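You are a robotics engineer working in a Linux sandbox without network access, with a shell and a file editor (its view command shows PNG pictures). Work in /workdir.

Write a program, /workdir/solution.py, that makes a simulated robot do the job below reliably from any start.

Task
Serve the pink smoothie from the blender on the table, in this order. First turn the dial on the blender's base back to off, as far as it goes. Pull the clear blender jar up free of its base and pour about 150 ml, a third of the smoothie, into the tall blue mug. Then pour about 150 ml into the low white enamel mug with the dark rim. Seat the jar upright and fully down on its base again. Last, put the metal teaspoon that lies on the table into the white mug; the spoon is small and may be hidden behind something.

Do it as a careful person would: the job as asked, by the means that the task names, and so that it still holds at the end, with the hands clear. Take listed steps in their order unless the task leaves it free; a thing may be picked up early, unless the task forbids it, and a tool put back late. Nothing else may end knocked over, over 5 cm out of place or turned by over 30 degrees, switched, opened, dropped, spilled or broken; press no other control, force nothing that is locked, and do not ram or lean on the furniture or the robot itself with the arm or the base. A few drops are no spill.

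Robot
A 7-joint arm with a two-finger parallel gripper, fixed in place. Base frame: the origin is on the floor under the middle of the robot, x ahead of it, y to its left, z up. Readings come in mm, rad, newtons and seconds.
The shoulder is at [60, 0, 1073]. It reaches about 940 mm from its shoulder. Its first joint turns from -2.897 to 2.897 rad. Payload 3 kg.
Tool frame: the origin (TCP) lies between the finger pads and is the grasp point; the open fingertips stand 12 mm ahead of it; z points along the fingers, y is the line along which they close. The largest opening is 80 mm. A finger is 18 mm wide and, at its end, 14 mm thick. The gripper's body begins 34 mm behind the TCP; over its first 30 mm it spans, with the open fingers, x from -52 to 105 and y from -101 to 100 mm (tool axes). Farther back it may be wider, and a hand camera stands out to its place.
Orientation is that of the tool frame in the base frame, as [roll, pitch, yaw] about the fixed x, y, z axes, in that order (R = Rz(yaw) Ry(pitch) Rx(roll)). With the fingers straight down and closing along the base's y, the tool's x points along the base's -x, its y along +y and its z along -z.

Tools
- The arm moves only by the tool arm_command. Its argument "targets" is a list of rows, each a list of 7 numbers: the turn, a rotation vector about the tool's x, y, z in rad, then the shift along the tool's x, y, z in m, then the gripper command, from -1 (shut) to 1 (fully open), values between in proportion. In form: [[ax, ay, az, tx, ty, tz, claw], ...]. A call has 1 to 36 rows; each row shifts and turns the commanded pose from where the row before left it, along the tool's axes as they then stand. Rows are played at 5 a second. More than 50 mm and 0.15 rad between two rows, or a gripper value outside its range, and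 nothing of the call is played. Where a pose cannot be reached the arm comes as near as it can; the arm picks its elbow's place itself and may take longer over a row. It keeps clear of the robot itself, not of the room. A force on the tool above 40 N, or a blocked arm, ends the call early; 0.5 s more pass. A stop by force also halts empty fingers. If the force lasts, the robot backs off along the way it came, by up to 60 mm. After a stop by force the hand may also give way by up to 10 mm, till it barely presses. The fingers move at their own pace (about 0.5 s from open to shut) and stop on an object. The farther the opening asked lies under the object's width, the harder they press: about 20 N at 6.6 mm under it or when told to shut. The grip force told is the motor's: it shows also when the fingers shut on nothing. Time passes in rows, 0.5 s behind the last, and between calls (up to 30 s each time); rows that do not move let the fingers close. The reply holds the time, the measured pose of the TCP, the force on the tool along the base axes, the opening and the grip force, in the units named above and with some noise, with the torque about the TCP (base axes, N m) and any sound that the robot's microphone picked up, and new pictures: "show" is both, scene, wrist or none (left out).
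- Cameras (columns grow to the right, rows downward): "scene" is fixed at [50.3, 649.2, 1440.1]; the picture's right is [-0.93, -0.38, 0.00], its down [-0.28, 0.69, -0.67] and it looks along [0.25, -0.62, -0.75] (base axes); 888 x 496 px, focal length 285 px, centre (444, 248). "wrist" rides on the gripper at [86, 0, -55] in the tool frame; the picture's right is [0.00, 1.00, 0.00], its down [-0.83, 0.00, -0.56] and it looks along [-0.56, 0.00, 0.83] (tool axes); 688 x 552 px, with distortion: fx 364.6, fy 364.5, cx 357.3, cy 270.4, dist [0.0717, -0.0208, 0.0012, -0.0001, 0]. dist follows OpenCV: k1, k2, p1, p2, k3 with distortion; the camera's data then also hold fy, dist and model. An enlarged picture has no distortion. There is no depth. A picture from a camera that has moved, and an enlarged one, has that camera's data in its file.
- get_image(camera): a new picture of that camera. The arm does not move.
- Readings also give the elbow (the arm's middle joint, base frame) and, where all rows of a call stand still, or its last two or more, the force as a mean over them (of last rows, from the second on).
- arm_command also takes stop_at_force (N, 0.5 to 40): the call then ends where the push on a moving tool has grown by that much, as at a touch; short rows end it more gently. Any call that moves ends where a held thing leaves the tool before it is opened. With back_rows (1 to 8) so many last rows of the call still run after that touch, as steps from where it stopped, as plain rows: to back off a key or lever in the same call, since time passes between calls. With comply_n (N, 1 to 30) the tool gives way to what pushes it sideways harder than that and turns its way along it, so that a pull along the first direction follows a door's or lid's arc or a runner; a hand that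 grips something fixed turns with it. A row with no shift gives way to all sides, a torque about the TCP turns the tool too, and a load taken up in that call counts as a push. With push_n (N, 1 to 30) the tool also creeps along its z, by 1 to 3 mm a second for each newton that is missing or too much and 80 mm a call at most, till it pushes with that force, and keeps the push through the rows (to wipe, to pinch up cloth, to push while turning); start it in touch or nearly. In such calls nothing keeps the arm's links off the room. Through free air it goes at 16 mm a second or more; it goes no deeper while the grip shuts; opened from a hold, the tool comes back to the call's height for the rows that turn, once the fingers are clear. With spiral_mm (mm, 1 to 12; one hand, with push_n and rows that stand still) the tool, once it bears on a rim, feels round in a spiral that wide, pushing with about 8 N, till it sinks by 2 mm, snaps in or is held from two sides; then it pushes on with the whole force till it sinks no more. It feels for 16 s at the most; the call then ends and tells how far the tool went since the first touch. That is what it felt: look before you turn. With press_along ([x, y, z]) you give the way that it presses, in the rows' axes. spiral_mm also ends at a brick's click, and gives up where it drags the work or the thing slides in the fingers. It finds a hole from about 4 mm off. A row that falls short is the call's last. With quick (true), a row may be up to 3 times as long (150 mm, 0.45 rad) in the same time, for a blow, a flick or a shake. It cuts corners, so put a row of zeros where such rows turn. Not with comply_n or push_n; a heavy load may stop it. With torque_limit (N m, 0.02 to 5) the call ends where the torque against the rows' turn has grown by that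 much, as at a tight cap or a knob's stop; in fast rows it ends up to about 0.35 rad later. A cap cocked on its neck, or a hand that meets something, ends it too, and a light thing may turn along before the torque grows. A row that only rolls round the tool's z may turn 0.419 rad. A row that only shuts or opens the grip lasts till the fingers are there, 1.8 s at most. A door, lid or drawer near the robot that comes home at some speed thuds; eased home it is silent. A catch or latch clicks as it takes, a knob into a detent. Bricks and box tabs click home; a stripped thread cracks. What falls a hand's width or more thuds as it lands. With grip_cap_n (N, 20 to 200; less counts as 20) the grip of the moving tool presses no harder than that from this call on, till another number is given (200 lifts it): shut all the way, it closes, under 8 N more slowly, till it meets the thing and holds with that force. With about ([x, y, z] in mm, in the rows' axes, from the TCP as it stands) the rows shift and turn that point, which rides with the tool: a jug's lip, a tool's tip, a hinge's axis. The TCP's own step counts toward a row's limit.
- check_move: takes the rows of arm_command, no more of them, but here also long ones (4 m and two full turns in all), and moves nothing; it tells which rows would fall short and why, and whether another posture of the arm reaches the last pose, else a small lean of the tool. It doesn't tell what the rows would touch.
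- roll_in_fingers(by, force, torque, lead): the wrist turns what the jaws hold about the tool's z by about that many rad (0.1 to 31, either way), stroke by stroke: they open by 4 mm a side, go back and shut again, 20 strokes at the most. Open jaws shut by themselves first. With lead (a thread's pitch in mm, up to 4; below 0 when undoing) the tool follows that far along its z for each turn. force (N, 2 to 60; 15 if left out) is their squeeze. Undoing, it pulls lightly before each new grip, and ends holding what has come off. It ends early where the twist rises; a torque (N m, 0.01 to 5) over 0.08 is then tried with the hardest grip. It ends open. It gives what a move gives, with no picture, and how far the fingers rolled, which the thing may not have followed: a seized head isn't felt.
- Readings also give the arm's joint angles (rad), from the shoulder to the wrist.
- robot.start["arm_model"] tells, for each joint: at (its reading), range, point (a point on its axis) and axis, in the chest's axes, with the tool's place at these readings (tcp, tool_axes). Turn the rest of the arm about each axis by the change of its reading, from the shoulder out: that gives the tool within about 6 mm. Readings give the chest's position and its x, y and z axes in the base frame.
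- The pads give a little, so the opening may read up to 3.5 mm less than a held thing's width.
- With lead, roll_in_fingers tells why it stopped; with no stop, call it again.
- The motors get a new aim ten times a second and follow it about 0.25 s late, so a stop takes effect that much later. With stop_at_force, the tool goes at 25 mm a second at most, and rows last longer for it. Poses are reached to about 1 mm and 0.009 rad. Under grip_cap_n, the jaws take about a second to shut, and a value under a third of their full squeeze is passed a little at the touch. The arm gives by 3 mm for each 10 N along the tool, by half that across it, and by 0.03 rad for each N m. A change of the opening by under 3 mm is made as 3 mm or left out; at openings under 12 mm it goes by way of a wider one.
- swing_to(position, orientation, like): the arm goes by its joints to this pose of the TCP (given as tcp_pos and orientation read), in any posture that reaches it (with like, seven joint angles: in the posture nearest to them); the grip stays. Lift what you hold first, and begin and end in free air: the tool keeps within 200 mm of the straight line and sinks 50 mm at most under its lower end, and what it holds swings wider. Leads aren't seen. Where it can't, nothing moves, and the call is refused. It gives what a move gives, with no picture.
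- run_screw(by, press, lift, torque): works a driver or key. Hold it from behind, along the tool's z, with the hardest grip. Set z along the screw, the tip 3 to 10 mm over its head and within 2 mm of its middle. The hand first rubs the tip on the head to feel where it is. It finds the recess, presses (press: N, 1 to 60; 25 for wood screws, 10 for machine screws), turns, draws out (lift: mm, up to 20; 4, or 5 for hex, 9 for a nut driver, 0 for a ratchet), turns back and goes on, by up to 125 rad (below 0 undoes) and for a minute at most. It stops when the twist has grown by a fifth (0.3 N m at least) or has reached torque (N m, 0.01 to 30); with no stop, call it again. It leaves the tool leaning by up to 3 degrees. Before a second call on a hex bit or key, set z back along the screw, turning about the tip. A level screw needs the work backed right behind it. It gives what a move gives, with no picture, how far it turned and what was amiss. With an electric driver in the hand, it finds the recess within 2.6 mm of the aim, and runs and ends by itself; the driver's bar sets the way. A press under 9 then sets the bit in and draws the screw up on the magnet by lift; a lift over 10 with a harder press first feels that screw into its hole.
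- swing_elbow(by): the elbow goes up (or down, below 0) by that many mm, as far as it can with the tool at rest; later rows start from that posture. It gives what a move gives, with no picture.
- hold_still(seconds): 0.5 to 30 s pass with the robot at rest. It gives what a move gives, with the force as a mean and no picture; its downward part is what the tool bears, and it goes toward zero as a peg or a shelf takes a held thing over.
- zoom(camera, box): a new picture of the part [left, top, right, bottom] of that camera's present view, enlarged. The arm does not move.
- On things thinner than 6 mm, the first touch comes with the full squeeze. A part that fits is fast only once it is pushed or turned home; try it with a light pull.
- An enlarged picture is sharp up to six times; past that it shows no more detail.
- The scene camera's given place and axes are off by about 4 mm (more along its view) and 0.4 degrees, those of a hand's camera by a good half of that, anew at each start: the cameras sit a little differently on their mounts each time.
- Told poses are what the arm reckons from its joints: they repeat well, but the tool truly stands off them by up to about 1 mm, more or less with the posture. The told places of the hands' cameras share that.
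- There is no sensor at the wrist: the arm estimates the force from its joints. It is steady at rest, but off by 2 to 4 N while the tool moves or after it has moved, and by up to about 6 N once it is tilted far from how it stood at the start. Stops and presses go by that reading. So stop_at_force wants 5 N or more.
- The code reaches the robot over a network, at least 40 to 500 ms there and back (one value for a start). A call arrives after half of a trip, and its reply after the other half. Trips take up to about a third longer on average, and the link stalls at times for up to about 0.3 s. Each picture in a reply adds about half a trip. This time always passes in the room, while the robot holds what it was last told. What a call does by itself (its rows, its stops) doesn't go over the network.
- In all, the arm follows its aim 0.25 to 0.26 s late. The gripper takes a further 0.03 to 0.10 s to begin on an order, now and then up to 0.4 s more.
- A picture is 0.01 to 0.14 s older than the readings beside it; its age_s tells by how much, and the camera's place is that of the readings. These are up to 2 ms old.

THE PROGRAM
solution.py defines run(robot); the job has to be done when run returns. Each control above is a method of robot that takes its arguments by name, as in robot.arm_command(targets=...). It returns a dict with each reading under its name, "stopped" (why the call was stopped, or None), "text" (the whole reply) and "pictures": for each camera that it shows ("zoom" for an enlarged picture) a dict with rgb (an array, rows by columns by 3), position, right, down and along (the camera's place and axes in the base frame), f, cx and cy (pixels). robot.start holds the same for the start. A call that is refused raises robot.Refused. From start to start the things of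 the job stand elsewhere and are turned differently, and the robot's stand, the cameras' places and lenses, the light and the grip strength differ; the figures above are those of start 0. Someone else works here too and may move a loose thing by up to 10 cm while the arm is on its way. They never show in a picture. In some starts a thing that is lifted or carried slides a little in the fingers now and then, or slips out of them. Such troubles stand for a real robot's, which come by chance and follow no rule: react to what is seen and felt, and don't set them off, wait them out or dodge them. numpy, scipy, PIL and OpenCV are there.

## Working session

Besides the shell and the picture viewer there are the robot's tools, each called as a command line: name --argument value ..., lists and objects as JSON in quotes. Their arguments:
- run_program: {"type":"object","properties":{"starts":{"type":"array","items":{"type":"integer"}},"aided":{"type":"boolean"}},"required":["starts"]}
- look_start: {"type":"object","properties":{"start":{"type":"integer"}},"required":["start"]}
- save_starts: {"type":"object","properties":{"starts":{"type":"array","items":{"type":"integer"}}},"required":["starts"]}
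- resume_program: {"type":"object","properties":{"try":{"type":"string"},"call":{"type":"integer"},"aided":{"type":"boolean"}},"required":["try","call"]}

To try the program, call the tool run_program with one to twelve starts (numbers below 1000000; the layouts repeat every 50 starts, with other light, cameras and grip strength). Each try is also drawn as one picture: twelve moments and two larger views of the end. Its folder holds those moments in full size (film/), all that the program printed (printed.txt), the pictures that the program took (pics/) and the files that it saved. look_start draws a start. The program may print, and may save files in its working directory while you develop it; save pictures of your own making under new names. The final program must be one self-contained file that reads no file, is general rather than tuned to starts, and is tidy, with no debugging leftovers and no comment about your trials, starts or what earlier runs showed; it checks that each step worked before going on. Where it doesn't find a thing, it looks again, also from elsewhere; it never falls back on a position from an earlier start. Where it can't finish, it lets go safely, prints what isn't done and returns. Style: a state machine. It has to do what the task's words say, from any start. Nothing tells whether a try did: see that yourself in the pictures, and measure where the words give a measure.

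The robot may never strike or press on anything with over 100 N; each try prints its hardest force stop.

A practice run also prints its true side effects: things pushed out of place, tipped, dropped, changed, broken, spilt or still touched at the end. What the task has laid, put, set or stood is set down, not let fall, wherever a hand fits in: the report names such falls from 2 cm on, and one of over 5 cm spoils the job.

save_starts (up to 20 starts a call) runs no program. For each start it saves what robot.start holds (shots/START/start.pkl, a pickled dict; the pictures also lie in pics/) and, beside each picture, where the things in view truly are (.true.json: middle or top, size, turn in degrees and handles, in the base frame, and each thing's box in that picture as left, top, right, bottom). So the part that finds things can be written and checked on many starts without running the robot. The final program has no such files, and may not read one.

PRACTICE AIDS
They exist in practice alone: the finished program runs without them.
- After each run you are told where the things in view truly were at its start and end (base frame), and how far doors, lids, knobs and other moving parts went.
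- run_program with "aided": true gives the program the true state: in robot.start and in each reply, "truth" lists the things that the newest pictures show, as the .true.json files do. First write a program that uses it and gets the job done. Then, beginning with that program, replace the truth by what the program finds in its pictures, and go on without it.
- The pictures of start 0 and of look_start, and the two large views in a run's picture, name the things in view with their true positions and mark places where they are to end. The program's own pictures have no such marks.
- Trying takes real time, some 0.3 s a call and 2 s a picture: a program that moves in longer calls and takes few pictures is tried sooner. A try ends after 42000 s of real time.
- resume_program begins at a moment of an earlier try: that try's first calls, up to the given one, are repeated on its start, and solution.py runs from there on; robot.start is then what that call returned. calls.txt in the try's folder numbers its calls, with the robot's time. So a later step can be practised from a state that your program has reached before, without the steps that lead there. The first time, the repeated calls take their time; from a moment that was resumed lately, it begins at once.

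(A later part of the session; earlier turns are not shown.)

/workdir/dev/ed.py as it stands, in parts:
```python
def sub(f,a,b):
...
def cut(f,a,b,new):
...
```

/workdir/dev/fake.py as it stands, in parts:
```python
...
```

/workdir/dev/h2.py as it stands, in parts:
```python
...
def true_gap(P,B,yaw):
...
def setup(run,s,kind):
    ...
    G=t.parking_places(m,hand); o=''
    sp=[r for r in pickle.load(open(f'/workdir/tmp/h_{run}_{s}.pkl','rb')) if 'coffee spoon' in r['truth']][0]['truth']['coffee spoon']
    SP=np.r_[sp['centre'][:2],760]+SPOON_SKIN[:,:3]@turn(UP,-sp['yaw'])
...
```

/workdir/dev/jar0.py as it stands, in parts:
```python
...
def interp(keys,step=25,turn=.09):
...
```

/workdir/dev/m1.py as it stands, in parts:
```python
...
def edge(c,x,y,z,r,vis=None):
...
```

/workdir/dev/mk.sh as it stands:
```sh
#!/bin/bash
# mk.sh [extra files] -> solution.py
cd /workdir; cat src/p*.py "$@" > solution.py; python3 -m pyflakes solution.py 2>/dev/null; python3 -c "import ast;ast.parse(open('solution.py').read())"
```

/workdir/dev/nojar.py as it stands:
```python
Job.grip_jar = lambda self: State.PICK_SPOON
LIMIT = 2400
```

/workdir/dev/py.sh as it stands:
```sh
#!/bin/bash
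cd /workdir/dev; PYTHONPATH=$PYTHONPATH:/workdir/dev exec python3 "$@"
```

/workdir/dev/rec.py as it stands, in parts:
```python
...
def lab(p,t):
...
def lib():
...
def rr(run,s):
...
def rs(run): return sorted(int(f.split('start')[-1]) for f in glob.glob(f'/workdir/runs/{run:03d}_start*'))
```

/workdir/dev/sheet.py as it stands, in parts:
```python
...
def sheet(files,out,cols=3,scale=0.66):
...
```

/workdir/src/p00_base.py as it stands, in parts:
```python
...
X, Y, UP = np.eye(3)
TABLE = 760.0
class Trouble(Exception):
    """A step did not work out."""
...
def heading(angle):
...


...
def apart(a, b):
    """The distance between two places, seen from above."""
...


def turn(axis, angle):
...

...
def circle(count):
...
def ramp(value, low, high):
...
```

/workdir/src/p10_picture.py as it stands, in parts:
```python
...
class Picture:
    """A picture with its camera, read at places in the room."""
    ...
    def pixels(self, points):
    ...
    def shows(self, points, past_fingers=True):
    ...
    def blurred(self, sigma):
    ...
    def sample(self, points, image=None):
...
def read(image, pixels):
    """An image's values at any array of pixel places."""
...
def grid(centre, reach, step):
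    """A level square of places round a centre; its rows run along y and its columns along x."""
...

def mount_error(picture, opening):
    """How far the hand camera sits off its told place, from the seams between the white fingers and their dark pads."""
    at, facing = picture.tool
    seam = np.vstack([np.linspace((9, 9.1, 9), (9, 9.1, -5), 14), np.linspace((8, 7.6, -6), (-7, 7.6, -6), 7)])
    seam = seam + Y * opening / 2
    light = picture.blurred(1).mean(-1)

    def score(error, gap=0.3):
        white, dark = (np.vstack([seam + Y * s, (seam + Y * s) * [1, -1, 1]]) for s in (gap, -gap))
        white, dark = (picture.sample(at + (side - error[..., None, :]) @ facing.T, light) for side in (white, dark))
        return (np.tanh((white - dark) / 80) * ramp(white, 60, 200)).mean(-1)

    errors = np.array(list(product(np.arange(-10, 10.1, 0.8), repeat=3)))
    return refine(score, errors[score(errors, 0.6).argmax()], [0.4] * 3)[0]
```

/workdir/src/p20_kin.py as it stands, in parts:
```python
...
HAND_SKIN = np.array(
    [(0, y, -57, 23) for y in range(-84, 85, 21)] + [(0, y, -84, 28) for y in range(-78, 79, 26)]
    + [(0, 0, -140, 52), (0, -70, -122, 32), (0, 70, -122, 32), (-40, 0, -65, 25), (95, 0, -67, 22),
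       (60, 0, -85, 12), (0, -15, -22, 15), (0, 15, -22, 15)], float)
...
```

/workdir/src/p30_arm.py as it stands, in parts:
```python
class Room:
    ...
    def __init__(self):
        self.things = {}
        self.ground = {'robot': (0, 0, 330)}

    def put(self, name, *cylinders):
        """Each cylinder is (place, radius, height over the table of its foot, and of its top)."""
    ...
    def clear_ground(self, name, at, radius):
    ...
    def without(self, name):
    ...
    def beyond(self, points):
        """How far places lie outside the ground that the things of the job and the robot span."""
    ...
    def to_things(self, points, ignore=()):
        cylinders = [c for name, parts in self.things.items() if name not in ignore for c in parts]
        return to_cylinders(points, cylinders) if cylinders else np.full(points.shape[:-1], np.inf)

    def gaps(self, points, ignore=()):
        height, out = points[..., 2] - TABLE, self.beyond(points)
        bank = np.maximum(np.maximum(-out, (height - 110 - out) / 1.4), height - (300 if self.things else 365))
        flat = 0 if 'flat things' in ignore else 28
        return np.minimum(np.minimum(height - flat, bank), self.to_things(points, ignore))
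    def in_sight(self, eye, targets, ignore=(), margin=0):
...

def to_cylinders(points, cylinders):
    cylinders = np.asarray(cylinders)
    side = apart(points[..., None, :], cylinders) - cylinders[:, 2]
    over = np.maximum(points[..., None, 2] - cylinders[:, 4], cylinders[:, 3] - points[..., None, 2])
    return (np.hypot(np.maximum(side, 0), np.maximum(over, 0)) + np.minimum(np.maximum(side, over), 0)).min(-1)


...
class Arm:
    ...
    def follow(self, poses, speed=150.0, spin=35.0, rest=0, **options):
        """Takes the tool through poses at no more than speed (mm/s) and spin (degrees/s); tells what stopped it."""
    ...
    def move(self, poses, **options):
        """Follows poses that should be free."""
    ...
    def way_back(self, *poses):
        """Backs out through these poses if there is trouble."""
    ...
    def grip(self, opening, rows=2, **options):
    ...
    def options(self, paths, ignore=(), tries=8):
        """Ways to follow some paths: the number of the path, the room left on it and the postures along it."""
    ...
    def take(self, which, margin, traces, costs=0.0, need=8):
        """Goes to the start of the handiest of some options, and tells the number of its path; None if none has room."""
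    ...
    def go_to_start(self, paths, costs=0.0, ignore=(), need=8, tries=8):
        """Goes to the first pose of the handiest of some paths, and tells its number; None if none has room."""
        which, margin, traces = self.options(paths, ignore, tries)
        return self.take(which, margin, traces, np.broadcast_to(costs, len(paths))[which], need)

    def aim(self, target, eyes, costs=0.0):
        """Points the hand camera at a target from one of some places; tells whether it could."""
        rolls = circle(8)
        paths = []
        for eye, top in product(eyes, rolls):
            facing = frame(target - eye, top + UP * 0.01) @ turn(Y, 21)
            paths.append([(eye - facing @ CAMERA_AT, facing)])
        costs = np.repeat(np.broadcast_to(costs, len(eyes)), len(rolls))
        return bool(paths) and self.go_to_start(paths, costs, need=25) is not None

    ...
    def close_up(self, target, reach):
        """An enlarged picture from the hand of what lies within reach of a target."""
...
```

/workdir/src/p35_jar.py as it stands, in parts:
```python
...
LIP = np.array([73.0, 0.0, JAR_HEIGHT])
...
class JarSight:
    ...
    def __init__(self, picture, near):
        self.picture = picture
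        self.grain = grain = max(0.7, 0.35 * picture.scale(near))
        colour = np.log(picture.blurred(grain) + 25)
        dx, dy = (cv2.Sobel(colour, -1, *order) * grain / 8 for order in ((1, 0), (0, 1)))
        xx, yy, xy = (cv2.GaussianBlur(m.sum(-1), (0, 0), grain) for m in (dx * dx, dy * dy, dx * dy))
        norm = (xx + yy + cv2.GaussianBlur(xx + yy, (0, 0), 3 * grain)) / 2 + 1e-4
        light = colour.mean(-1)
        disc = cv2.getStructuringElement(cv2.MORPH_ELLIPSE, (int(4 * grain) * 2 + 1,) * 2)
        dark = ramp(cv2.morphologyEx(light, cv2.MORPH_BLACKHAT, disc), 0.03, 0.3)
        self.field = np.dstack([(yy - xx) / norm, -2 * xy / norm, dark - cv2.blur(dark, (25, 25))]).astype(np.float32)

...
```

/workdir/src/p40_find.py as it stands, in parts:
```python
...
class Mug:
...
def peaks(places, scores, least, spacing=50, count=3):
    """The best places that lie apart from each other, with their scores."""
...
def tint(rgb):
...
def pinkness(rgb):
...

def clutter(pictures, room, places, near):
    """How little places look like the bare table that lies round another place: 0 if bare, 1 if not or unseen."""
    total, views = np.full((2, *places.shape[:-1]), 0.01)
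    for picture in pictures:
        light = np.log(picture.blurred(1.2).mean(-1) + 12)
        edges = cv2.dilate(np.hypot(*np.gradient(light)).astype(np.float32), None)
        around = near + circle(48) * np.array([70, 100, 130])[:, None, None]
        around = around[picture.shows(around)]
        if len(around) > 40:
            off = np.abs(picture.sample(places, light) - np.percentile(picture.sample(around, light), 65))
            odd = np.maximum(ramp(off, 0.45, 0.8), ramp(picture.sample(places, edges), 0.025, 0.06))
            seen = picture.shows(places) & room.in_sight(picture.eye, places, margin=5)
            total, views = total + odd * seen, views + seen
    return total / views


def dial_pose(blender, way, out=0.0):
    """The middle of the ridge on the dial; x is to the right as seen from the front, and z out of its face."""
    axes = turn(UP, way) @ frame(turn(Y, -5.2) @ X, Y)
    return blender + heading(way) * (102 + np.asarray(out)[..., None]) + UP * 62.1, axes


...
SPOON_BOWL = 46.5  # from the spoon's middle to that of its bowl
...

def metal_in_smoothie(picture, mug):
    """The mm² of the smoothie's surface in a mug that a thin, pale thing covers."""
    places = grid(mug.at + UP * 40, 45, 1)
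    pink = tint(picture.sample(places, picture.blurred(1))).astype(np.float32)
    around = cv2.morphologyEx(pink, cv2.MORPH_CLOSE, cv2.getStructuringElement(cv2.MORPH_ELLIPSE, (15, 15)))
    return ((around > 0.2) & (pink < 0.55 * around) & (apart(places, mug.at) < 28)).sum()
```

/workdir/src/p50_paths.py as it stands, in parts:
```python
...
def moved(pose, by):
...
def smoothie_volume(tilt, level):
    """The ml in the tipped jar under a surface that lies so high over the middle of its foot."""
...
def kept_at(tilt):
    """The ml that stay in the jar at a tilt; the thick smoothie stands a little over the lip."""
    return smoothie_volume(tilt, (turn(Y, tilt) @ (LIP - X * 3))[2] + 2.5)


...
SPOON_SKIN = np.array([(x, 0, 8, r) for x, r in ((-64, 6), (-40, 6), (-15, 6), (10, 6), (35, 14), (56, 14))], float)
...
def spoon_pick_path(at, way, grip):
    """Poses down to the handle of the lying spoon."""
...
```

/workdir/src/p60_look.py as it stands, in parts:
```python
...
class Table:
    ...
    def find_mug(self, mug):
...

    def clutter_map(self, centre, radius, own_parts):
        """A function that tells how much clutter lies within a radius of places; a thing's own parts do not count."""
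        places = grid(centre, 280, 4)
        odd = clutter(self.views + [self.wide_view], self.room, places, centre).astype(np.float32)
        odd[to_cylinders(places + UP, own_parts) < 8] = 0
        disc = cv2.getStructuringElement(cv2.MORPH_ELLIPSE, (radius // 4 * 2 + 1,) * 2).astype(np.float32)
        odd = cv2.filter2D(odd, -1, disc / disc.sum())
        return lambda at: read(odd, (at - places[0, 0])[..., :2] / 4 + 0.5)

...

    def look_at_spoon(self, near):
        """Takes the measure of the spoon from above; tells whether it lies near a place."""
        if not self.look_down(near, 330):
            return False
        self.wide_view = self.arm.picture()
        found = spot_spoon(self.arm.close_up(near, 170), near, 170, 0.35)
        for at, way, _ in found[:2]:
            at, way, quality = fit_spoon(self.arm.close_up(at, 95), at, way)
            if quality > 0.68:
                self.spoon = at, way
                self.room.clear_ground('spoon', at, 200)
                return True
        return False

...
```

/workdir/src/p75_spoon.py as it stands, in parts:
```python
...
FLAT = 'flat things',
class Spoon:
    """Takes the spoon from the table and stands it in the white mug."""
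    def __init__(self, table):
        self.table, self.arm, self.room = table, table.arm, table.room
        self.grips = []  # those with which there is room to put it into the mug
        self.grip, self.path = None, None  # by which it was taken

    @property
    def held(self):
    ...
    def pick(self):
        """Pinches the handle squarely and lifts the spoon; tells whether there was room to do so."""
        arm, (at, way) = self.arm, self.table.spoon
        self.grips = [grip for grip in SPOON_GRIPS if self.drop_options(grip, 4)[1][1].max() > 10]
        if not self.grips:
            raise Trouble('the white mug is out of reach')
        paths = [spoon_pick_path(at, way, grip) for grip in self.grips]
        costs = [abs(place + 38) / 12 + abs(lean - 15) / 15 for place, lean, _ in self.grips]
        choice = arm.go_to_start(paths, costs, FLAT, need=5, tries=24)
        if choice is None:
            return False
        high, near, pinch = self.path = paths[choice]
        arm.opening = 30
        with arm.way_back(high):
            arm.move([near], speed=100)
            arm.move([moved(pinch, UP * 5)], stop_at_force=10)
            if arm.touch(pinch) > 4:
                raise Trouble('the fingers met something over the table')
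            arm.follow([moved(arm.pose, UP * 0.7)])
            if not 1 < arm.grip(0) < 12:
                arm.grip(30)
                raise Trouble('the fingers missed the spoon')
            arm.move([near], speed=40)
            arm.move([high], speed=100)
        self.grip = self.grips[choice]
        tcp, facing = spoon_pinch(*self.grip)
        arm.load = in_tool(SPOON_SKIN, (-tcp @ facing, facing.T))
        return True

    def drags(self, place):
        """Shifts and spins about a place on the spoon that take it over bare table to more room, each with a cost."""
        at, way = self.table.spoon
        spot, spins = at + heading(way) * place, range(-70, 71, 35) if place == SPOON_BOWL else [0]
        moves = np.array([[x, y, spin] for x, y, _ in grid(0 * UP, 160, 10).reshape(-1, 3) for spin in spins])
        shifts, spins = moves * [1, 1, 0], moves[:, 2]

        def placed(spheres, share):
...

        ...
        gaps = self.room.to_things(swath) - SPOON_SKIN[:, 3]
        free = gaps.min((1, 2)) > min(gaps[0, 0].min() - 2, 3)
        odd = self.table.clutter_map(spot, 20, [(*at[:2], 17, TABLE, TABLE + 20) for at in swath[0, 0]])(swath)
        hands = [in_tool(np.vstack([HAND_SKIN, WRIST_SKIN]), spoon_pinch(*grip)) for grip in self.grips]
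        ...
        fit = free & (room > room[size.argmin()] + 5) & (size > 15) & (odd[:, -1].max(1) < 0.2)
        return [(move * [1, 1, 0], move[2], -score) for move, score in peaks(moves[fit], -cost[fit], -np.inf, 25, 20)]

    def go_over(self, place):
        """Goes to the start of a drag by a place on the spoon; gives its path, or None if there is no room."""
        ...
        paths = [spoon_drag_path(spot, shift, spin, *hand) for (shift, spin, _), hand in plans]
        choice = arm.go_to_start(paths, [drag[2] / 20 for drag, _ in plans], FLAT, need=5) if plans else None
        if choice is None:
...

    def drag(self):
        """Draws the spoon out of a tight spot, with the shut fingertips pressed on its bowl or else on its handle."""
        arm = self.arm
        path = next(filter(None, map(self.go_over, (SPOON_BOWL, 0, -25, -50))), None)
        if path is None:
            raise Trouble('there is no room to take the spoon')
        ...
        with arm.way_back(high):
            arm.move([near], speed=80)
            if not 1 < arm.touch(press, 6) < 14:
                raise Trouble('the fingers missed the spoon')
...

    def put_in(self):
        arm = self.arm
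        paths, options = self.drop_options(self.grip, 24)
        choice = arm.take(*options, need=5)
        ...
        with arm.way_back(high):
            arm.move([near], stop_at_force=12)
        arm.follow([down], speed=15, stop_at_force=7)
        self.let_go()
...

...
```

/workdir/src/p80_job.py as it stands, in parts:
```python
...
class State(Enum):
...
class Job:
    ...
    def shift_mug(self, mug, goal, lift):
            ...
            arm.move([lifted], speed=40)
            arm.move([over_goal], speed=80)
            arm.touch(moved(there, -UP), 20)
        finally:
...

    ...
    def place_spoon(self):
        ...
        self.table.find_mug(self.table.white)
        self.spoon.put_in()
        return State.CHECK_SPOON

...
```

View /workdir/tmp/a.jpg

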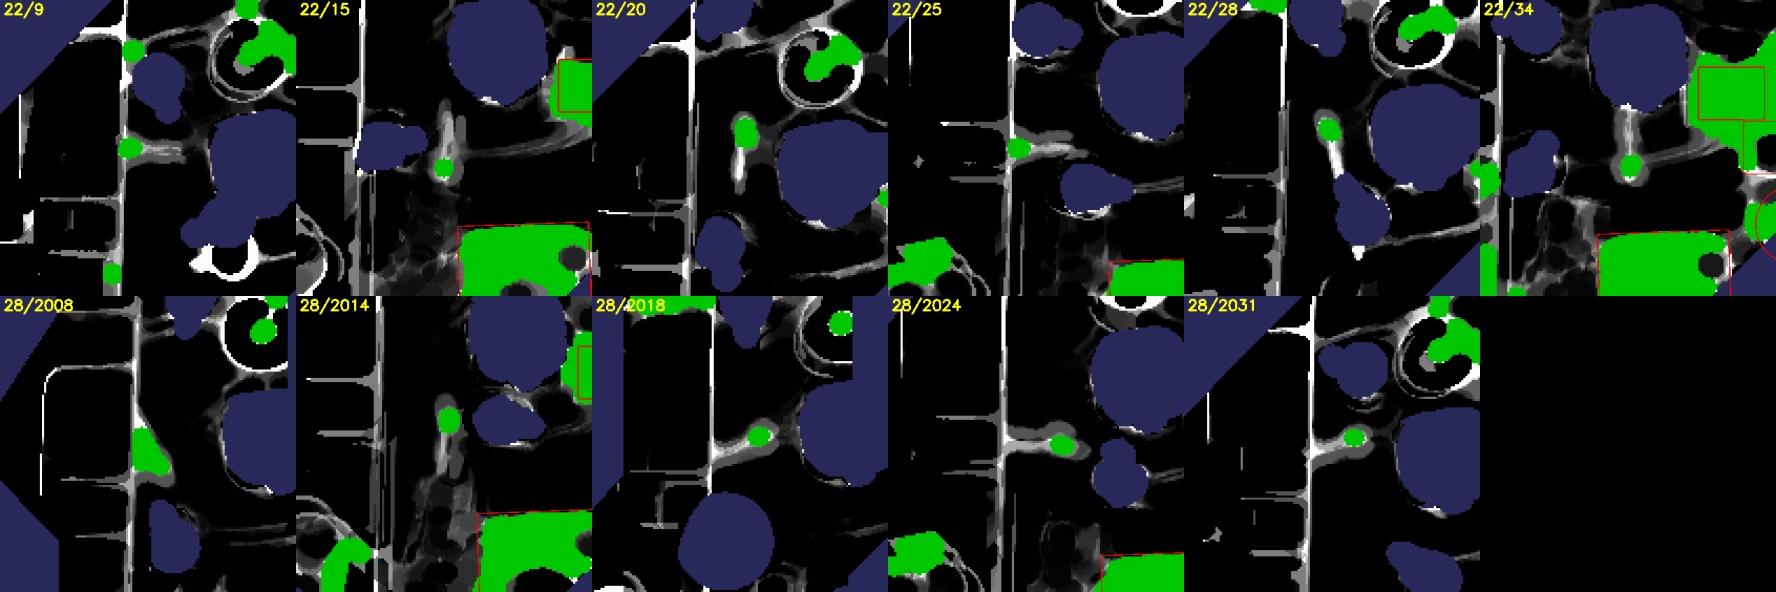

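```bash
cd /workdir; cp -r src keep/src_028; cat dev/ed.py; dev/py.sh - <<'E'
from ed import *
sub('p10_picture.py','''def mount_error(picture, opening):''','''def disc(radius):
    return cv2.getStructuringElement(cv2.MORPH_ELLIPSE, (int(radius) * 2 + 1,) * 2)


def mount_error(picture, opening):''')
sub('p35_jar.py','''        disc = cv2.getStructuringElement(cv2.MORPH_ELLIPSE, (int(4 * grain) * 2 + 1,) * 2)
        dark = ramp(cv2.morphologyEx(light, cv2.MORPH_BLACKHAT, disc), 0.03, 0.3)''','''        dark = ramp(cv2.morphologyEx(light, cv2.MORPH_BLACKHAT, disc(4 * grain)), 0.03, 0.3)''')
sub('p40_find.py','cv2.getStructuringElement(cv2.MORPH_ELLIPSE, (15, 15))','disc(7)')
s=open('/workdir/src/p40_find.py').read()
a=s.index('def clutter(pictures'); b=s.index('def dial_pose(')
s=s[:a]+'''def table_behind(pictures, room, places, near):
    """For each picture, how the table looks behind a grid of places, next to the bare table round another place.

    Gives its light, its edges, and where it is in sight.
    """
    for picture in pictures:
        around = near + circle(48) * np.array([70, 100, 130])[:, None, None]
        around = around[picture.shows(around)]
        if len(around) > 40:
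            light = picture.blurred(1.2).mean(-1) + 12
            light /= np.percentile(picture.sample(around, light), 65)
            edges = cv2.dilate(np.hypot(*np.gradient(light)).astype(np.float32), None)
            eye = picture.eye
            feet = eye + (places - eye) * (eye[2] - TABLE) / (eye[2] - places[..., 2:])
            seen = picture.shows(feet) & room.in_sight(eye, feet, margin=5)
            yield picture.sample(feet, light), picture.sample(feet, edges), seen


def spot_litter(pictures, room, places, near):
    """How little places on the table look bare: 0 if bare, 1 if not or unseen."""
    total, views = np.full((2, *places.shape[:-1]), 0.01, np.float32)
    for light, edges, seen in table_behind(pictures, room, places, near):
        total += np.maximum(ramp(np.abs(np.log(light)), 0.45, 0.8), ramp(edges / light, 0.025, 0.06)) * seen
        views += seen
    return total / views


def spot_clutter(pictures, room, places, near):
    """Which places over the table lie in an unknown thing, even a clear one: wide patches of edges from every side."""
    total, views = np.zeros((2, *places.shape[:-1]), np.float32)
    for light, edges, seen in table_behind(pictures, room, places, near):
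        total += cv2.morphologyEx(ramp(edges, 0.018, 0.04) * (light > 0.45) * seen, cv2.MORPH_CLOSE, disc(5)) * seen
        views += seen
    patches = cv2.morphologyEx(np.uint8(total > 0.45 * views), cv2.MORPH_OPEN, disc(4))
    _, labels, sizes, _ = cv2.connectedComponentsWithStats(patches)
    return patches * (sizes[labels, cv2.CC_STAT_AREA] > 300)


'''+s[b:]
open('/workdir/src/p40_find.py','w').write(s)

sub('p30_arm.py','''        self.ground = {'robot': (0, 0, 330)}
''','''        self.ground = {'robot': (0, 0, 330)}
        self.clutter = None  # a function that tells how deep places lie in unknown things that were seen
''')
sub('p30_arm.py','''        return to_cylinders(points, cylinders) if cylinders else np.full(points.shape[:-1], np.inf)

    def gaps(self, points, ignore=()):
        height, out = points[..., 2] - TABLE, self.beyond(points)
        bank = np.maximum(np.maximum(-out, (height - 110 - out) / 1.4), height - (300 if self.things else 365))
''','''        gaps = to_cylinders(points, cylinders) if cylinders else np.full(points.shape[:-1], np.inf)
        return np.minimum(gaps, to_bank(points, self.clutter(points))) if self.clutter else gaps

    def gaps(self, points, ignore=()):
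        height = points[..., 2] - TABLE
        bank = np.maximum(to_bank(points, self.beyond(points)), height - (300 if self.things else 365))
''')
sub('p30_arm.py','''def to_cylinders(points, cylinders):''','''def to_bank(points, depth):
    """The distance to things of unknown height, for places that lie so far past their edge."""
    return np.maximum(-depth, (points[..., 2] - TABLE - 110 - depth) / 1.4)


def to_cylinders(points, cylinders):''')

s=open('/workdir/src/p60_look.py').read()
a=s.index('    def clutter_map('); b=s.index('    def look_at_spoon(')
s=s[:a]+'''    def litter_map(self, centre, radius, own_parts):
        """A function that tells how little bare the table is within a radius of places, but for a thing's own parts."""
        places = grid(centre, 320, 4)
        odd = spot_litter(self.views + [self.wide_view], self.room, places, centre)
        odd[to_cylinders(places + UP, own_parts) < 8] = 0
        return map_reader(places, cv2.filter2D(odd, -1, disc(radius / 4) / disc(radius / 4).sum()))

    @contextmanager
    def minding_clutter(self, centre):
        """Keeps clear of the unknown things that the latest pictures show round a place."""
        places = grid(centre + UP * 60, 320, 4)
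        patches = spot_clutter(self.views + [self.wide_view], self.room, places, centre)
        inside, outside = (np.minimum(cv2.distanceTransform(p, cv2.DIST_L2, 5), 100) for p in (patches, 1 - patches))
        self.room.clutter = map_reader(places, 4 * (inside - outside) + 10)
        try:
            yield
        finally:
            self.room.clutter = None

    def parking_places(self, mug, arm_spheres):
        """Bare places for a mug that are clear of the arm at work, the best first, each with the lift it takes."""
        self.find_mug(mug)
        goals = grid(mug.at, 260, 8).reshape(-1, 3)
        ways = mug.at + np.linspace(0.2, 1, 11)[:, None, None] * (goals - mug.at)
        on_way = self.litter_map(mug.at, 48, self.room.things[mug.name][:1])(ways)
        parts = np.array(self.room.things[mug.name])
        shifted = (goals - mug.at) * [1, 1, 0]
        clear = (to_cylinders(arm_spheres[:, :3] - shifted[:, None], parts) - arm_spheres[:, 3]).min(1)
        with self.minding_clutter(mug.at), self.room.without(mug.name):
            free = np.min([self.room.to_things(ways - mug.at + [x, y, TABLE + 50]) - r for x, y, r, *_ in parts], (0, 1))
        cost = apart(goals, mug.at) + 2000 * on_way[-1] + 300 * on_way.max(0) + np.interp(free, (0, 10, 30), (400, 120, 0))
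        fit = (clear > 24) & (free > -5) & (on_way[-1] < 0.1)
        return [(goal, 12 if on_way[:, apart(goals, goal).argmin()].max() < 0.08 else 19)
                for goal, _ in peaks(goals[fit], -cost[fit], -np.inf, 40, 14)]

'''+s[b:]
open('/workdir/src/p60_look.py','w').write(s)
sub('p10_picture.py','''def disc(radius):''','''def map_reader(places, values):
    """A function that reads values, given on a grid of places, at any other places."""
    step = apart(places[0, 0], places[0, 1])
    return lambda at: read(values, (at - places[0, 0])[..., :2] / step + 0.5)


def disc(radius):''')
sub('p75_spoon.py','self.table.clutter_map(','self.table.litter_map(')
E
time dev/py.sh h2.py
```

```text
def sub(f,a,b):
    f='/workdir/src/'+f; s=open(f).read(); assert s.count(a)==1,(f,a,s.count(a)); open(f,'w').write(s.replace(a,b))
def cut(f,a,b,new):
    f='/workdir/src/'+f; s=open(f).read(); i=s.index(a); j=s.index(b,i) if b else len(s); open(f,'w').write(s[:i]+new+s[j:])
20    1 14  | d162 gap  93 edge  50 sp  43 l12 | d168 gap  63 edge  58 sp  85 l12 | d170 gap  30 edge  82 sp 120 l12
20   11 14  | d129 gap  20 edge 122 sp 148 l19 | d146 gap  51 edge  82 sp 147 l19 | d177 gap  73 edge  50 sp 164 l19
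20   13 14  | d140 gap  12 edge 398 sp 341 l19 | d140 gap  26 edge 382 sp 354 l19 | d184 gap  29 edge 110 sp 230 l19
20   19 14  | d140 gap  55 edge  68 sp  81 l12 | d154 gap  83 edge  44 sp  46 l12 | d154 gap  23 edge  76 sp 121 l12
20    2 14  | d 54 gap 130 edge  33 sp  93 l12 | d 85 gap 138 edge  25 sp  54 l12 | d 96 gap  65 edge  73 sp 214 l19
20  200 14  | d 96 gap  31 edge 112 sp 130 l19 | d109 gap  64 edge  72 sp 141 l19 | d108 gap 132 edge  32 sp  26 l19
20   22 11  | d 93 gap  32 edge 346 sp 268 l19 | d229 gap  36 edge  98 sp 112 l12 | d258 gap  60 edge  58 sp  91 l12
20    3 11  | d109 gap  31 edge 373 sp 238 l19 | d197 gap  15 edge  93 sp  72 l12 | d243 gap  14 edge  53 sp  69 l12
20    4 14  | d120 gap  27 edge 390 sp 260 l19 | d126 gap  -4 edge 414 sp 275 l19 | d220 gap  26 edge 110 sp  91 l19
20    7  8  | d232 gap  29 edge  58 sp  99 l12 | d 89 gap  28 edge 378 sp 322 l19 | d210 gap  11 edge  82 sp 143 l12
22    0 14  | d 97 gap  24 edge 119 sp 132 l19 | d107 gap  57 edge  79 sp 142 l19 | d102 gap 130 edge  39 sp  19 l19
22   13 14  | d140 gap  12 edge 398 sp 341 l19 | d140 gap  26 edge 382 sp 354 l19 | d184 gap  28 edge 110 sp 230 l19
22   15 14  | d129 gap 188 edge  44 sp  84 l19 | d132 gap  43 edge  60 sp  50 l19 | d168 gap 183 edge  36 sp 115 l19
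22   16 14  | d196 gap 115 edge  21 sp  56 l12 | d195 gap  73 edge  53 sp 110 l12 | d208 gap  98 edge  21 sp  90 l12
22   23 14  | d 96 gap 165 edge  43 sp  19 l19 | d111 gap  82 edge  75 sp 146 l19 | d131 gap 173 edge  35 sp  18 l19
22   25 14  | d101 gap 108 edge  29 sp  61 l12 | d108 gap  62 edge  53 sp 113 l12 | d111 gap  23 edge  85 sp 138 l19
22   28 14  | d 80 gap 122 edge  55 sp  31 l12 | d 94 gap 115 edge  47 sp  70 l12 | d111 gap 129 edge  31 sp  28 l12
22   32 14  | d182 gap  56 edge  57 sp  88 l12 | d184 gap  75 edge  49 sp  55 l12 | d187 gap  83 edge  49 sp  22 l12
22    9 14  | d125 gap 145 edge 102 sp  52 l12 | d133 gap 141 edge  70 sp  78 l12 | d164 gap 150 edge  70 sp  30 l12
28 2006 14  | d 57 gap 138 edge  55 sp 144 l12 | d 96 gap 144 edge  63 sp 103 l12 | d 89 gap 146 edge  23 sp 128 l12
28 2010 14  | d 87 gap 123 edge  57 sp  99 l12 | d104 gap 130 edge  73 sp  56 l12 | d 97 gap 119 edge  33 sp 138 l19
28 2014 14  | d172 gap 106 edge  66 sp  32 l19 | d158 gap  33 edge 354 sp 199 l19 | d192 gap 114 edge  34 sp  39 l19
28 2017 14  | d104 gap  35 edge 359 sp 283 l12 | d188 gap  30 edge  71 sp  18 l12 | d225 gap  23 edge  39 sp  22 l12
28 2021 14  | d109 gap  37 edge 356 sp 322 l19 | d140 gap  14 edge 396 sp 355 l19 | d216 gap 104 edge  52 sp  57 l19
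28 2024 14  | d147 gap  65 edge  79 sp  92 l12 | d155 gap  91 edge  55 sp  55 l12 | d160 gap 103 edge  47 sp  20 l12
28 2026 14  | d136 gap  83 edge  51 sp  33 l12 | d140 gap  75 edge  51 sp  71 l12 | d165 gap  90 edge  27 sp  21 l12
28 2029 14  | d170 gap  31 edge  71 sp  99 l12 | d184 gap  59 edge  47 sp  45 l12 | d187 gap  67 edge  47 sp  13 l12
28 2030 14  | d 69 gap 155 edge  25 sp 123 l12 | d 86 gap 162 edge  49 sp 107 l12 | d112 gap 168 edge  73 sp  99 l12
28 2031 14  | d119 gap  23 edge 120 sp 292 l12 | d140 gap  54 edge  80 sp 259 l19 | d159 gap  26 edge  88 sp 306 l12
[ 12.  12.  20.  23.  24.  27.  29.  31.  31.  31.  32.  35.  37.  55.  56.  65.  83.  93. 106. 108. 115. 122. 123. 130. 138. 145. 155. 165. 188.]
real	2m15.943s
user	2m12.297s
sys	0m2.755s
```

```bash
cd /workdir; dev/py.sh - <<'E'
from ed import *
sub('p60_look.py','(free > -5)','(free > 0)')
from h2 import *
np.set_printoptions(suppress=True,precision=0,linewidth=200)
for run in (20,22,28):
  for s in rs(run):
    w=setup(run,s,'spoon')
    if w is None: continue
    a,room,B,yaw,t,rec=w
    c=np.r_[rec['truth']['coffee spoon']['centre'][:2],760]
    P=grid(c+UP*60,200,4)
    with t.minding_clutter(c): d=room.clutter(P)
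    g=true_gap(P,B,yaw); r=apart(P,c)
    false=(d>10)&(g>25); miss=(g<-5)&(d<0)
    print(run,s,'false within',r[false].min().round() if false.any() else '-','area',false.sum(),'| missed within',r[miss].min().round() if miss.any() else '-',miss.sum(),'| true within',r[g<0].min().round() if (g<0).any() else '-')
E
```

```text
22 0 false within - area 0 | missed within - 0 | true within -
22 9 false within 238.0 area 78 | missed within - 0 | true within -
22 13 false within - area 0 | missed within - 0 | true within -
22 15 false within - area 0 | missed within 159.0 3 | true within 155.0
22 16 false within - area 0 | missed within - 0 | true within -
22 20 false within 184.0 area 235 | missed within - 0 | true within -
22 23 false within 222.0 area 31 | missed within - 0 | true within -
22 25 false within 246.0 area 70 | missed within - 0 | true within -
22 27 false within - area 0 | missed within - 0 | true within -
22 28 false within - area 0 | missed within - 0 | true within -
22 32 false within - area 0 | missed within - 0 | true within -
22 34 false within 150.0 area 50 | missed within 180.0 1 | true within 147.0
28 2006 false within 191.0 area 127 | missed within - 0 | true within -
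28 2008 false within - area 0 | missed within - 0 | true within -
28 2010 false within 174.0 area 288 | missed within - 0 | true within -
28 2014 false within 241.0 area 76 | missed within 156.0 4 | true within 150.0
28 2017 false within 235.0 area 113 | missed within - 0 | true within 207.0
28 2018 false within - area 0 | missed within - 0 | true within -
28 2021 false within - area 0 | missed within - 0 | true within -
28 2024 false within 255.0 area 50 | missed within - 0 | true within -
28 2026 false within - area 0 | missed within - 0 | true within -
28 2030 false within 194.0 area 3 | missed within - 0 | true within 155.0
28 2031 false within 247.0 area 46 | missed within - 0 | true within -
```

```bash
cd /workdir; dev/py.sh - <<'E'
from ed import *
sub('p75_spoon.py','''        self.grip, self.path = None, None  # by which it was taken
''','''        self.grip, self.path = None, None  # by which it was taken
        self.barred = set()  # sides of the spoon on which the hand's camera has met something
''')
cut('p75_spoon.py','''        paths = [spoon_pick_path(at, way, grip) for grip in self.grips]''','''            arm.move([moved(pinch, UP * 5)], stop_at_force=10)''','''        grips = [grip for grip in self.grips if grip[2] not in self.barred]
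        paths = [spoon_pick_path(at, way, grip) for grip in grips]
        costs = [abs(place + 38) / 12 + abs(lean - 15) / 15 for place, lean, _ in grips]
        with self.table.minding_clutter(at):
            choice = arm.go_to_start(paths, costs, FLAT, need=5, tries=24)
        if choice is None:
            return False
        high, near, pinch = self.path = paths[choice]
        arm.opening = 30
        with arm.way_back(high):
            if arm.follow([near], stop_at_force=12):
                self.barred.add(grips[choice][2])
                raise Trouble('the hand met something beside the spoon')
''')
sub('p75_spoon.py','self.grip = self.grips[choice]','self.grip = grips[choice]')
sub('p75_spoon.py','''        path = next(filter(None, map(self.go_over, (SPOON_BOWL, 0, -25, -50))), None)
''','''        self.barred.clear()
        with self.table.minding_clutter(self.table.spoon[0]):
            path = next(filter(None, map(self.go_over, (SPOON_BOWL, 0, -25, -50))), None)
''')
sub('p75_spoon.py','''            arm.move([near], speed=80)
            if not 1''','''            arm.move([near], stop_at_force=12)
            if not 1''')
sub('p75_spoon.py','''choice = arm.go_to_start(paths, [drag[2] / 20 for drag, _ in plans], FLAT, need=5) if plans else None''','''choice = arm.go_to_start(paths, [drag[2] / 20 for drag, _ in plans], FLAT, need=5)''')
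sub('p30_arm.py','''        which, margin, traces = self.options(paths, ignore, tries)
        return self.take(''','''        if not paths:
            return None
        which, margin, traces = self.options(paths, ignore, tries)
        return self.take(''')
sub('p30_arm.py','return bool(paths) and self.go_to_start(','return self.go_to_start(')
sub('p80_job.py','''            arm.move([over_goal], speed=80)
''','''            with arm.way_back(lifted, pinch):
                arm.move([over_goal], stop_at_force=9)
''')
sub('p50_paths.py','''    return smoothie_volume(tilt, (turn(Y, tilt) @ (LIP - X * 3))[2] + 2.5)''','''    return smoothie_volume(tilt, (turn(Y, tilt) @ (LIP - X * 3))[2] + np.interp(tilt, (74.5, 79), (3.0, 2.25)))''')
E
cat > dev/h5.py <<'E'
from h2 import *
def hand_gap(path,B,yaw):
    return min((true_gap(p+HAND_SKIN[:,:3]@R.T,B,yaw)-HAND_SKIN[:,3]).min() for p,R in path)
class Stop(Exception): pass
def attempt(a,t,S,B,yaw,at,way):
    o=''
    for k in range(3):
        t.spoon=at,way; a.room.clear_ground('spoon',at,200)
        def stop(*x,**k): raise Stop
        a.follow=stop; a.grip=stop
        try:
            S.pick()
        except Stop: return o+'ok(%.0f)'%hand_gap(S.path,B,yaw)
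        with t.minding_clutter(at):
            for place in (SPOON_BOWL,0,-25,-50):
                p=S.go_over(place)
                if p: break
            else: return o+'FAIL'
        o+='drag%d(%.0f,%.0f;%.0f)>'%(place,apart(p[2][0],p[3][0]),t.spoon[1]-way,hand_gap(p,B,yaw)); at,way=t.spoon
    return o+'LOOP'
rng=np.random.default_rng(0)
for c in sys.argv[2:]:
    run,s=map(int,c.split(':'))
    a,room,B,yaw,t,rec=setup(run,s,'spoon'); a.travel=lambda q:True
    sp=rec['truth']['coffee spoon']; at=np.r_[sp['centre'][:2],760.]; way=sp['yaw']; t0=time.time()
    S=Spoon(t); res=[attempt(a,t,S,B,yaw,at,way)]
    for k in range(int(sys.argv[1])):
        while True:
            a2=at+heading(rng.uniform(0,360))*rng.uniform(40,100); w2=way+rng.uniform(-30,30); P=a2+SPOON_SKIN[:,:3]@turn(UP,-w2)
            if (room.to_things(P)-SPOON_SKIN[:,3]).min()>-3 and ((P-B)@turn(UP,8-yaw).T)[:,0].min()>-285 and true_gap(P,B,yaw).min()>10: break
        res.append(str(((a2-B)@turn(UP,8-yaw).T)[:2].round())+attempt(a,t,S,B,yaw,a2,w2))
    print(s,*res,'%.0fs'%(time.time()-t0),sep='\n   ',flush=True)
E
(dev/py.sh h5.py 5 28:2030 22:15 > tmp/h5a.txt 2>&1 &  dev/py.sh h5.py 5 28:2014 22:34 > tmp/h5b.txt 2>&1; wait); cat tmp/h5a.txt tmp/h5b.txt
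```

```text
2030
   ok(36)
   [ -73. -232.]drag0(198,0;28)>ok(46)
   [  52. -180.]drag46(22,0;36)>drag46(12,-35;43)>ok(20)
   [  46. -224.]drag46(40,0;25)>ok(39)
   [ -10. -222.]drag46(64,-35;36)>ok(34)
   [  44. -199.]ok(28)
   106s
15
   ok(99)
   [-130. -253.]drag46(128,35;13)>drag46(22,0;29)>drag-25(122,0;25)>LOOP
   [-119. -264.]drag46(53,-35;8)>ok(28)
   [ -65. -228.]drag46(63,35;18)>ok(35)
   [ -91. -246.]ok(67)
   [ -45. -146.]drag46(67,0;24)>ok(39)
   112s
2014
   ok(37)
   [-152. -123.]drag46(4,-35;169)>ok(118)
   [ -91. -277.]drag46(90,-35;40)>drag46(20,0;42)>ok(63)
   [-108. -129.]ok(80)
   [-110. -185.]ok(27)
   [-225. -170.]ok(112)
   78s
34
   drag46(77,-35;8)>ok(69)
   [ -69. -221.]drag46(87,-70;16)>ok(62)
   [  58. -189.]drag46(77,-35;9)>drag0(22,0;25)>ok(29)
   [ -46. -238.]ok(55)
   [ -35. -249.]ok(42)
   [-115. -171.]drag46(28,0;28)>drag46(21,35;45)>drag46(22,0;35)>LOOP
   119s
```

```bash
cd /workdir; sed -i 's/for k in range(3):/for k in range(8):/' dev/h5.py; (dev/py.sh h5.py 5 28:2030 22:15 > tmp/h5a.txt 2>&1 &  dev/py.sh h5.py 5 28:2014 22:34 > tmp/h5b.txt 2>&1; wait); cat tmp/h5a.txt tmp/h5b.txt | grep -E "drag.*drag.*drag|FAIL"
```

```text
   [-130. -253.]drag46(128,35;13)>drag46(22,0;29)>drag-25(122,0;25)>drag46(22,0;43)>drag46(20,0;48)>drag46(22,0;49)>drag46(59,35;33)>drag46(30,0;49)>LOOP
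   [-115. -171.]drag46(28,0;28)>drag46(21,35;45)>drag46(22,0;35)>ok(216)
```

```bash
cd /workdir; dev/py.sh - <<'E'
from ed import *
cut('p75_spoon.py','''        return [(move * [1, 1, 0], move[2], -score) for move''','''    def go_over(''','''        drags = [(move * [1, 1, 0], move[2], -score) for move, score in peaks(moves[fit], -cost[fit], -np.inf, 30, 20)]
        return [(shift, spin, cost + 300 * (not self.can_pick(spot + shift - heading(way + spin) * place, way + spin)))
                for shift, spin, cost in drags]

    def can_pick(self, at, way):
        return self.arm.options([spoon_pick_path(at, way, grip) for grip in self.grips], FLAT, 6)[1].max() > 10

''')
E
(dev/py.sh h5.py 5 28:2030 22:15 > tmp/h5a.txt 2>&1 &  dev/py.sh h5.py 5 28:2014 22:34 > tmp/h5b.txt 2>&1; wait); cat tmp/h5a.txt tmp/h5b.txt
```

```text
2030
   ok(36)
   [ -73. -232.]drag0(198,0;28)>ok(46)
   [  52. -180.]drag0(32,0;33)>drag46(43,-35;33)>ok(29)
   [  46. -224.]drag46(40,0;25)>ok(34)
   [ -10. -222.]ok(17)
   [  44. -199.]ok(28)
   91s
15
   ok(99)
   [-130. -253.]drag46(116,35;22)>ok(28)
   [-119. -264.]drag46(53,-35;8)>ok(28)
   [ -65. -228.]drag46(30,-35;34)>ok(41)
   [ -91. -246.]ok(67)
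   [ -45. -146.]drag46(67,0;24)>ok(39)
   83s
2014
   ok(37)
   [-152. -123.]drag46(4,-35;169)>ok(118)
   [ -91. -277.]drag46(98,0;65)>ok(32)
   [-108. -129.]ok(80)
   [-110. -185.]ok(27)
   [-225. -170.]ok(111)
   58s
34
   drag46(77,-35;8)>ok(69)
   [ -69. -221.]drag46(89,-70;12)>ok(100)
   [  58. -189.]drag46(71,-35;9)>ok(24)
   [ -46. -238.]ok(53)
   [ -35. -249.]ok(42)
   [-115. -171.]drag46(83,-70;21)>ok(58)
   82s
```

```bash
cd /workdir; dev/py.sh - <<'E'
from rec import *
globals().update(lib())
ims=[]
for s in rs(28):
    for r in rr(28,s):
        if 'peek_white' in r['who']:
            p=Picture(r['pic'],mount_error=r['mount']); at=r['mugs']['white'][0]
            P=grid(at+UP*36,39,2).reshape(-1,3); P=P[apart(P,at)<34]
            c=p.sample(P,p.blurred(1)); pink=(tint(c)>0.2)
            im=lab(r['pic'],'%d %.2f %.2f'%(s,pink.mean(),pinkness(c).mean()))
            for u in p.pixels(at+UP*36+circle(24)*34): cv2.circle(im,tuple(int(v) for v in u),3,(0,255,0),-1)
            ims.append(im)
sheet(ims,'../tmp/a.jpg',5,0.45)
E
```

```text
(no output)
```

View /workdir/tmp/a.jpg

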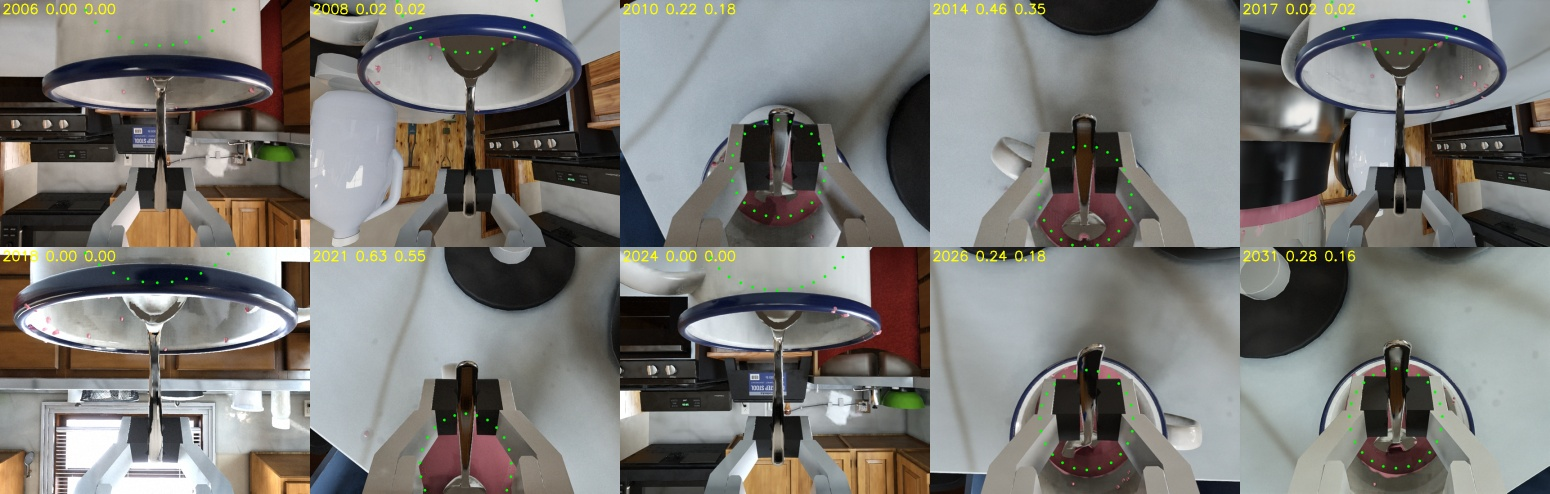

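```bash
cd /workdir; dev/py.sh - <<'E'
from ed import *
sub('p40_find.py','''def metal_in_smoothie(picture, mug):''','''def glimpse_mug(picture, mug):
    """The share of the white mug's dark blue rim, or of the smoothie in it, that shows where it should."""
    colour = picture.blurred(1)
    red, _, blue = picture.sample(mug.top - UP * 2 + circle(60) * (mug.radius - 1), colour).T
    surface = picture.sample(mug.at + UP * 36 + circle(20) * np.array([12, 22, 32])[:, None, None], colour)
    return max((blue > 1.3 * red + 6).mean(), (tint(surface) > 0.2).mean())


def metal_in_smoothie(picture, mug):''')
from rec import *
globals().update(lib())
for s in rs(28):
    for r in rr(28,s):
        if 'peek_white' in r['who']:
            p=Picture(r['pic'],mount_error=r['mount']); at=r['mugs']['white'][0]
            m=Mug('white',80,43,39,3,12.6,at)
            print(s,'%.2f'%glimpse_mug(p,m),'moved:',[round(float(np.median([glimpse_mug(p,replace(m,at=at+w*d)) for w in circle(12)])),2) for d in (50,75,100)])
E
```

```text
2006 0.40 moved: [0.06, 0.08, 0.01]
2008 0.50 moved: [0.03, 0.03, 0.0]
2010 0.20 moved: [0.08, 0.0, 0.0]
2014 0.48 moved: [0.09, 0.0, 0.0]
2017 0.65 moved: [0.03, 0.03, 0.0]
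2018 0.18 moved: [0.03, 0.03, 0.0]
2021 0.63 moved: [0.2, 0.1, 0.03]
2024 0.40 moved: [0.05, 0.07, 0.08]
2026 0.23 moved: [0.06, 0.03, 0.01]
2031 0.27 moved: [0.1, 0.0, 0.0]
```

```bash
cd /workdir; dev/py.sh - <<'E'
from ed import *
sub('p75_spoon.py','''    def put_in(self):
        arm = self.arm
''','''    def put_in(self, wary):
        arm, mug = self.arm, self.table.white
''')
sub('p75_spoon.py','''            arm.move([near], stop_at_force=12)
        arm.follow([down]''','''            arm.move([near], stop_at_force=12)
            if wary and glimpse_mug(arm.close_up(mug.top, 70), mug) < 0.12:
                raise Trouble('the white mug does not show under the spoon')
        arm.follow([down]''')
sub('p80_job.py','''        self.spoon.put_in()
''','''        self.spoon.put_in(wary=self.visits[State.PLACE_SPOON] % 2 == 1)  # the fingers may hide the mug
''')
E
dev/mk.sh dev/spy.py dev/nojar.py
```

```text
(no output)
```

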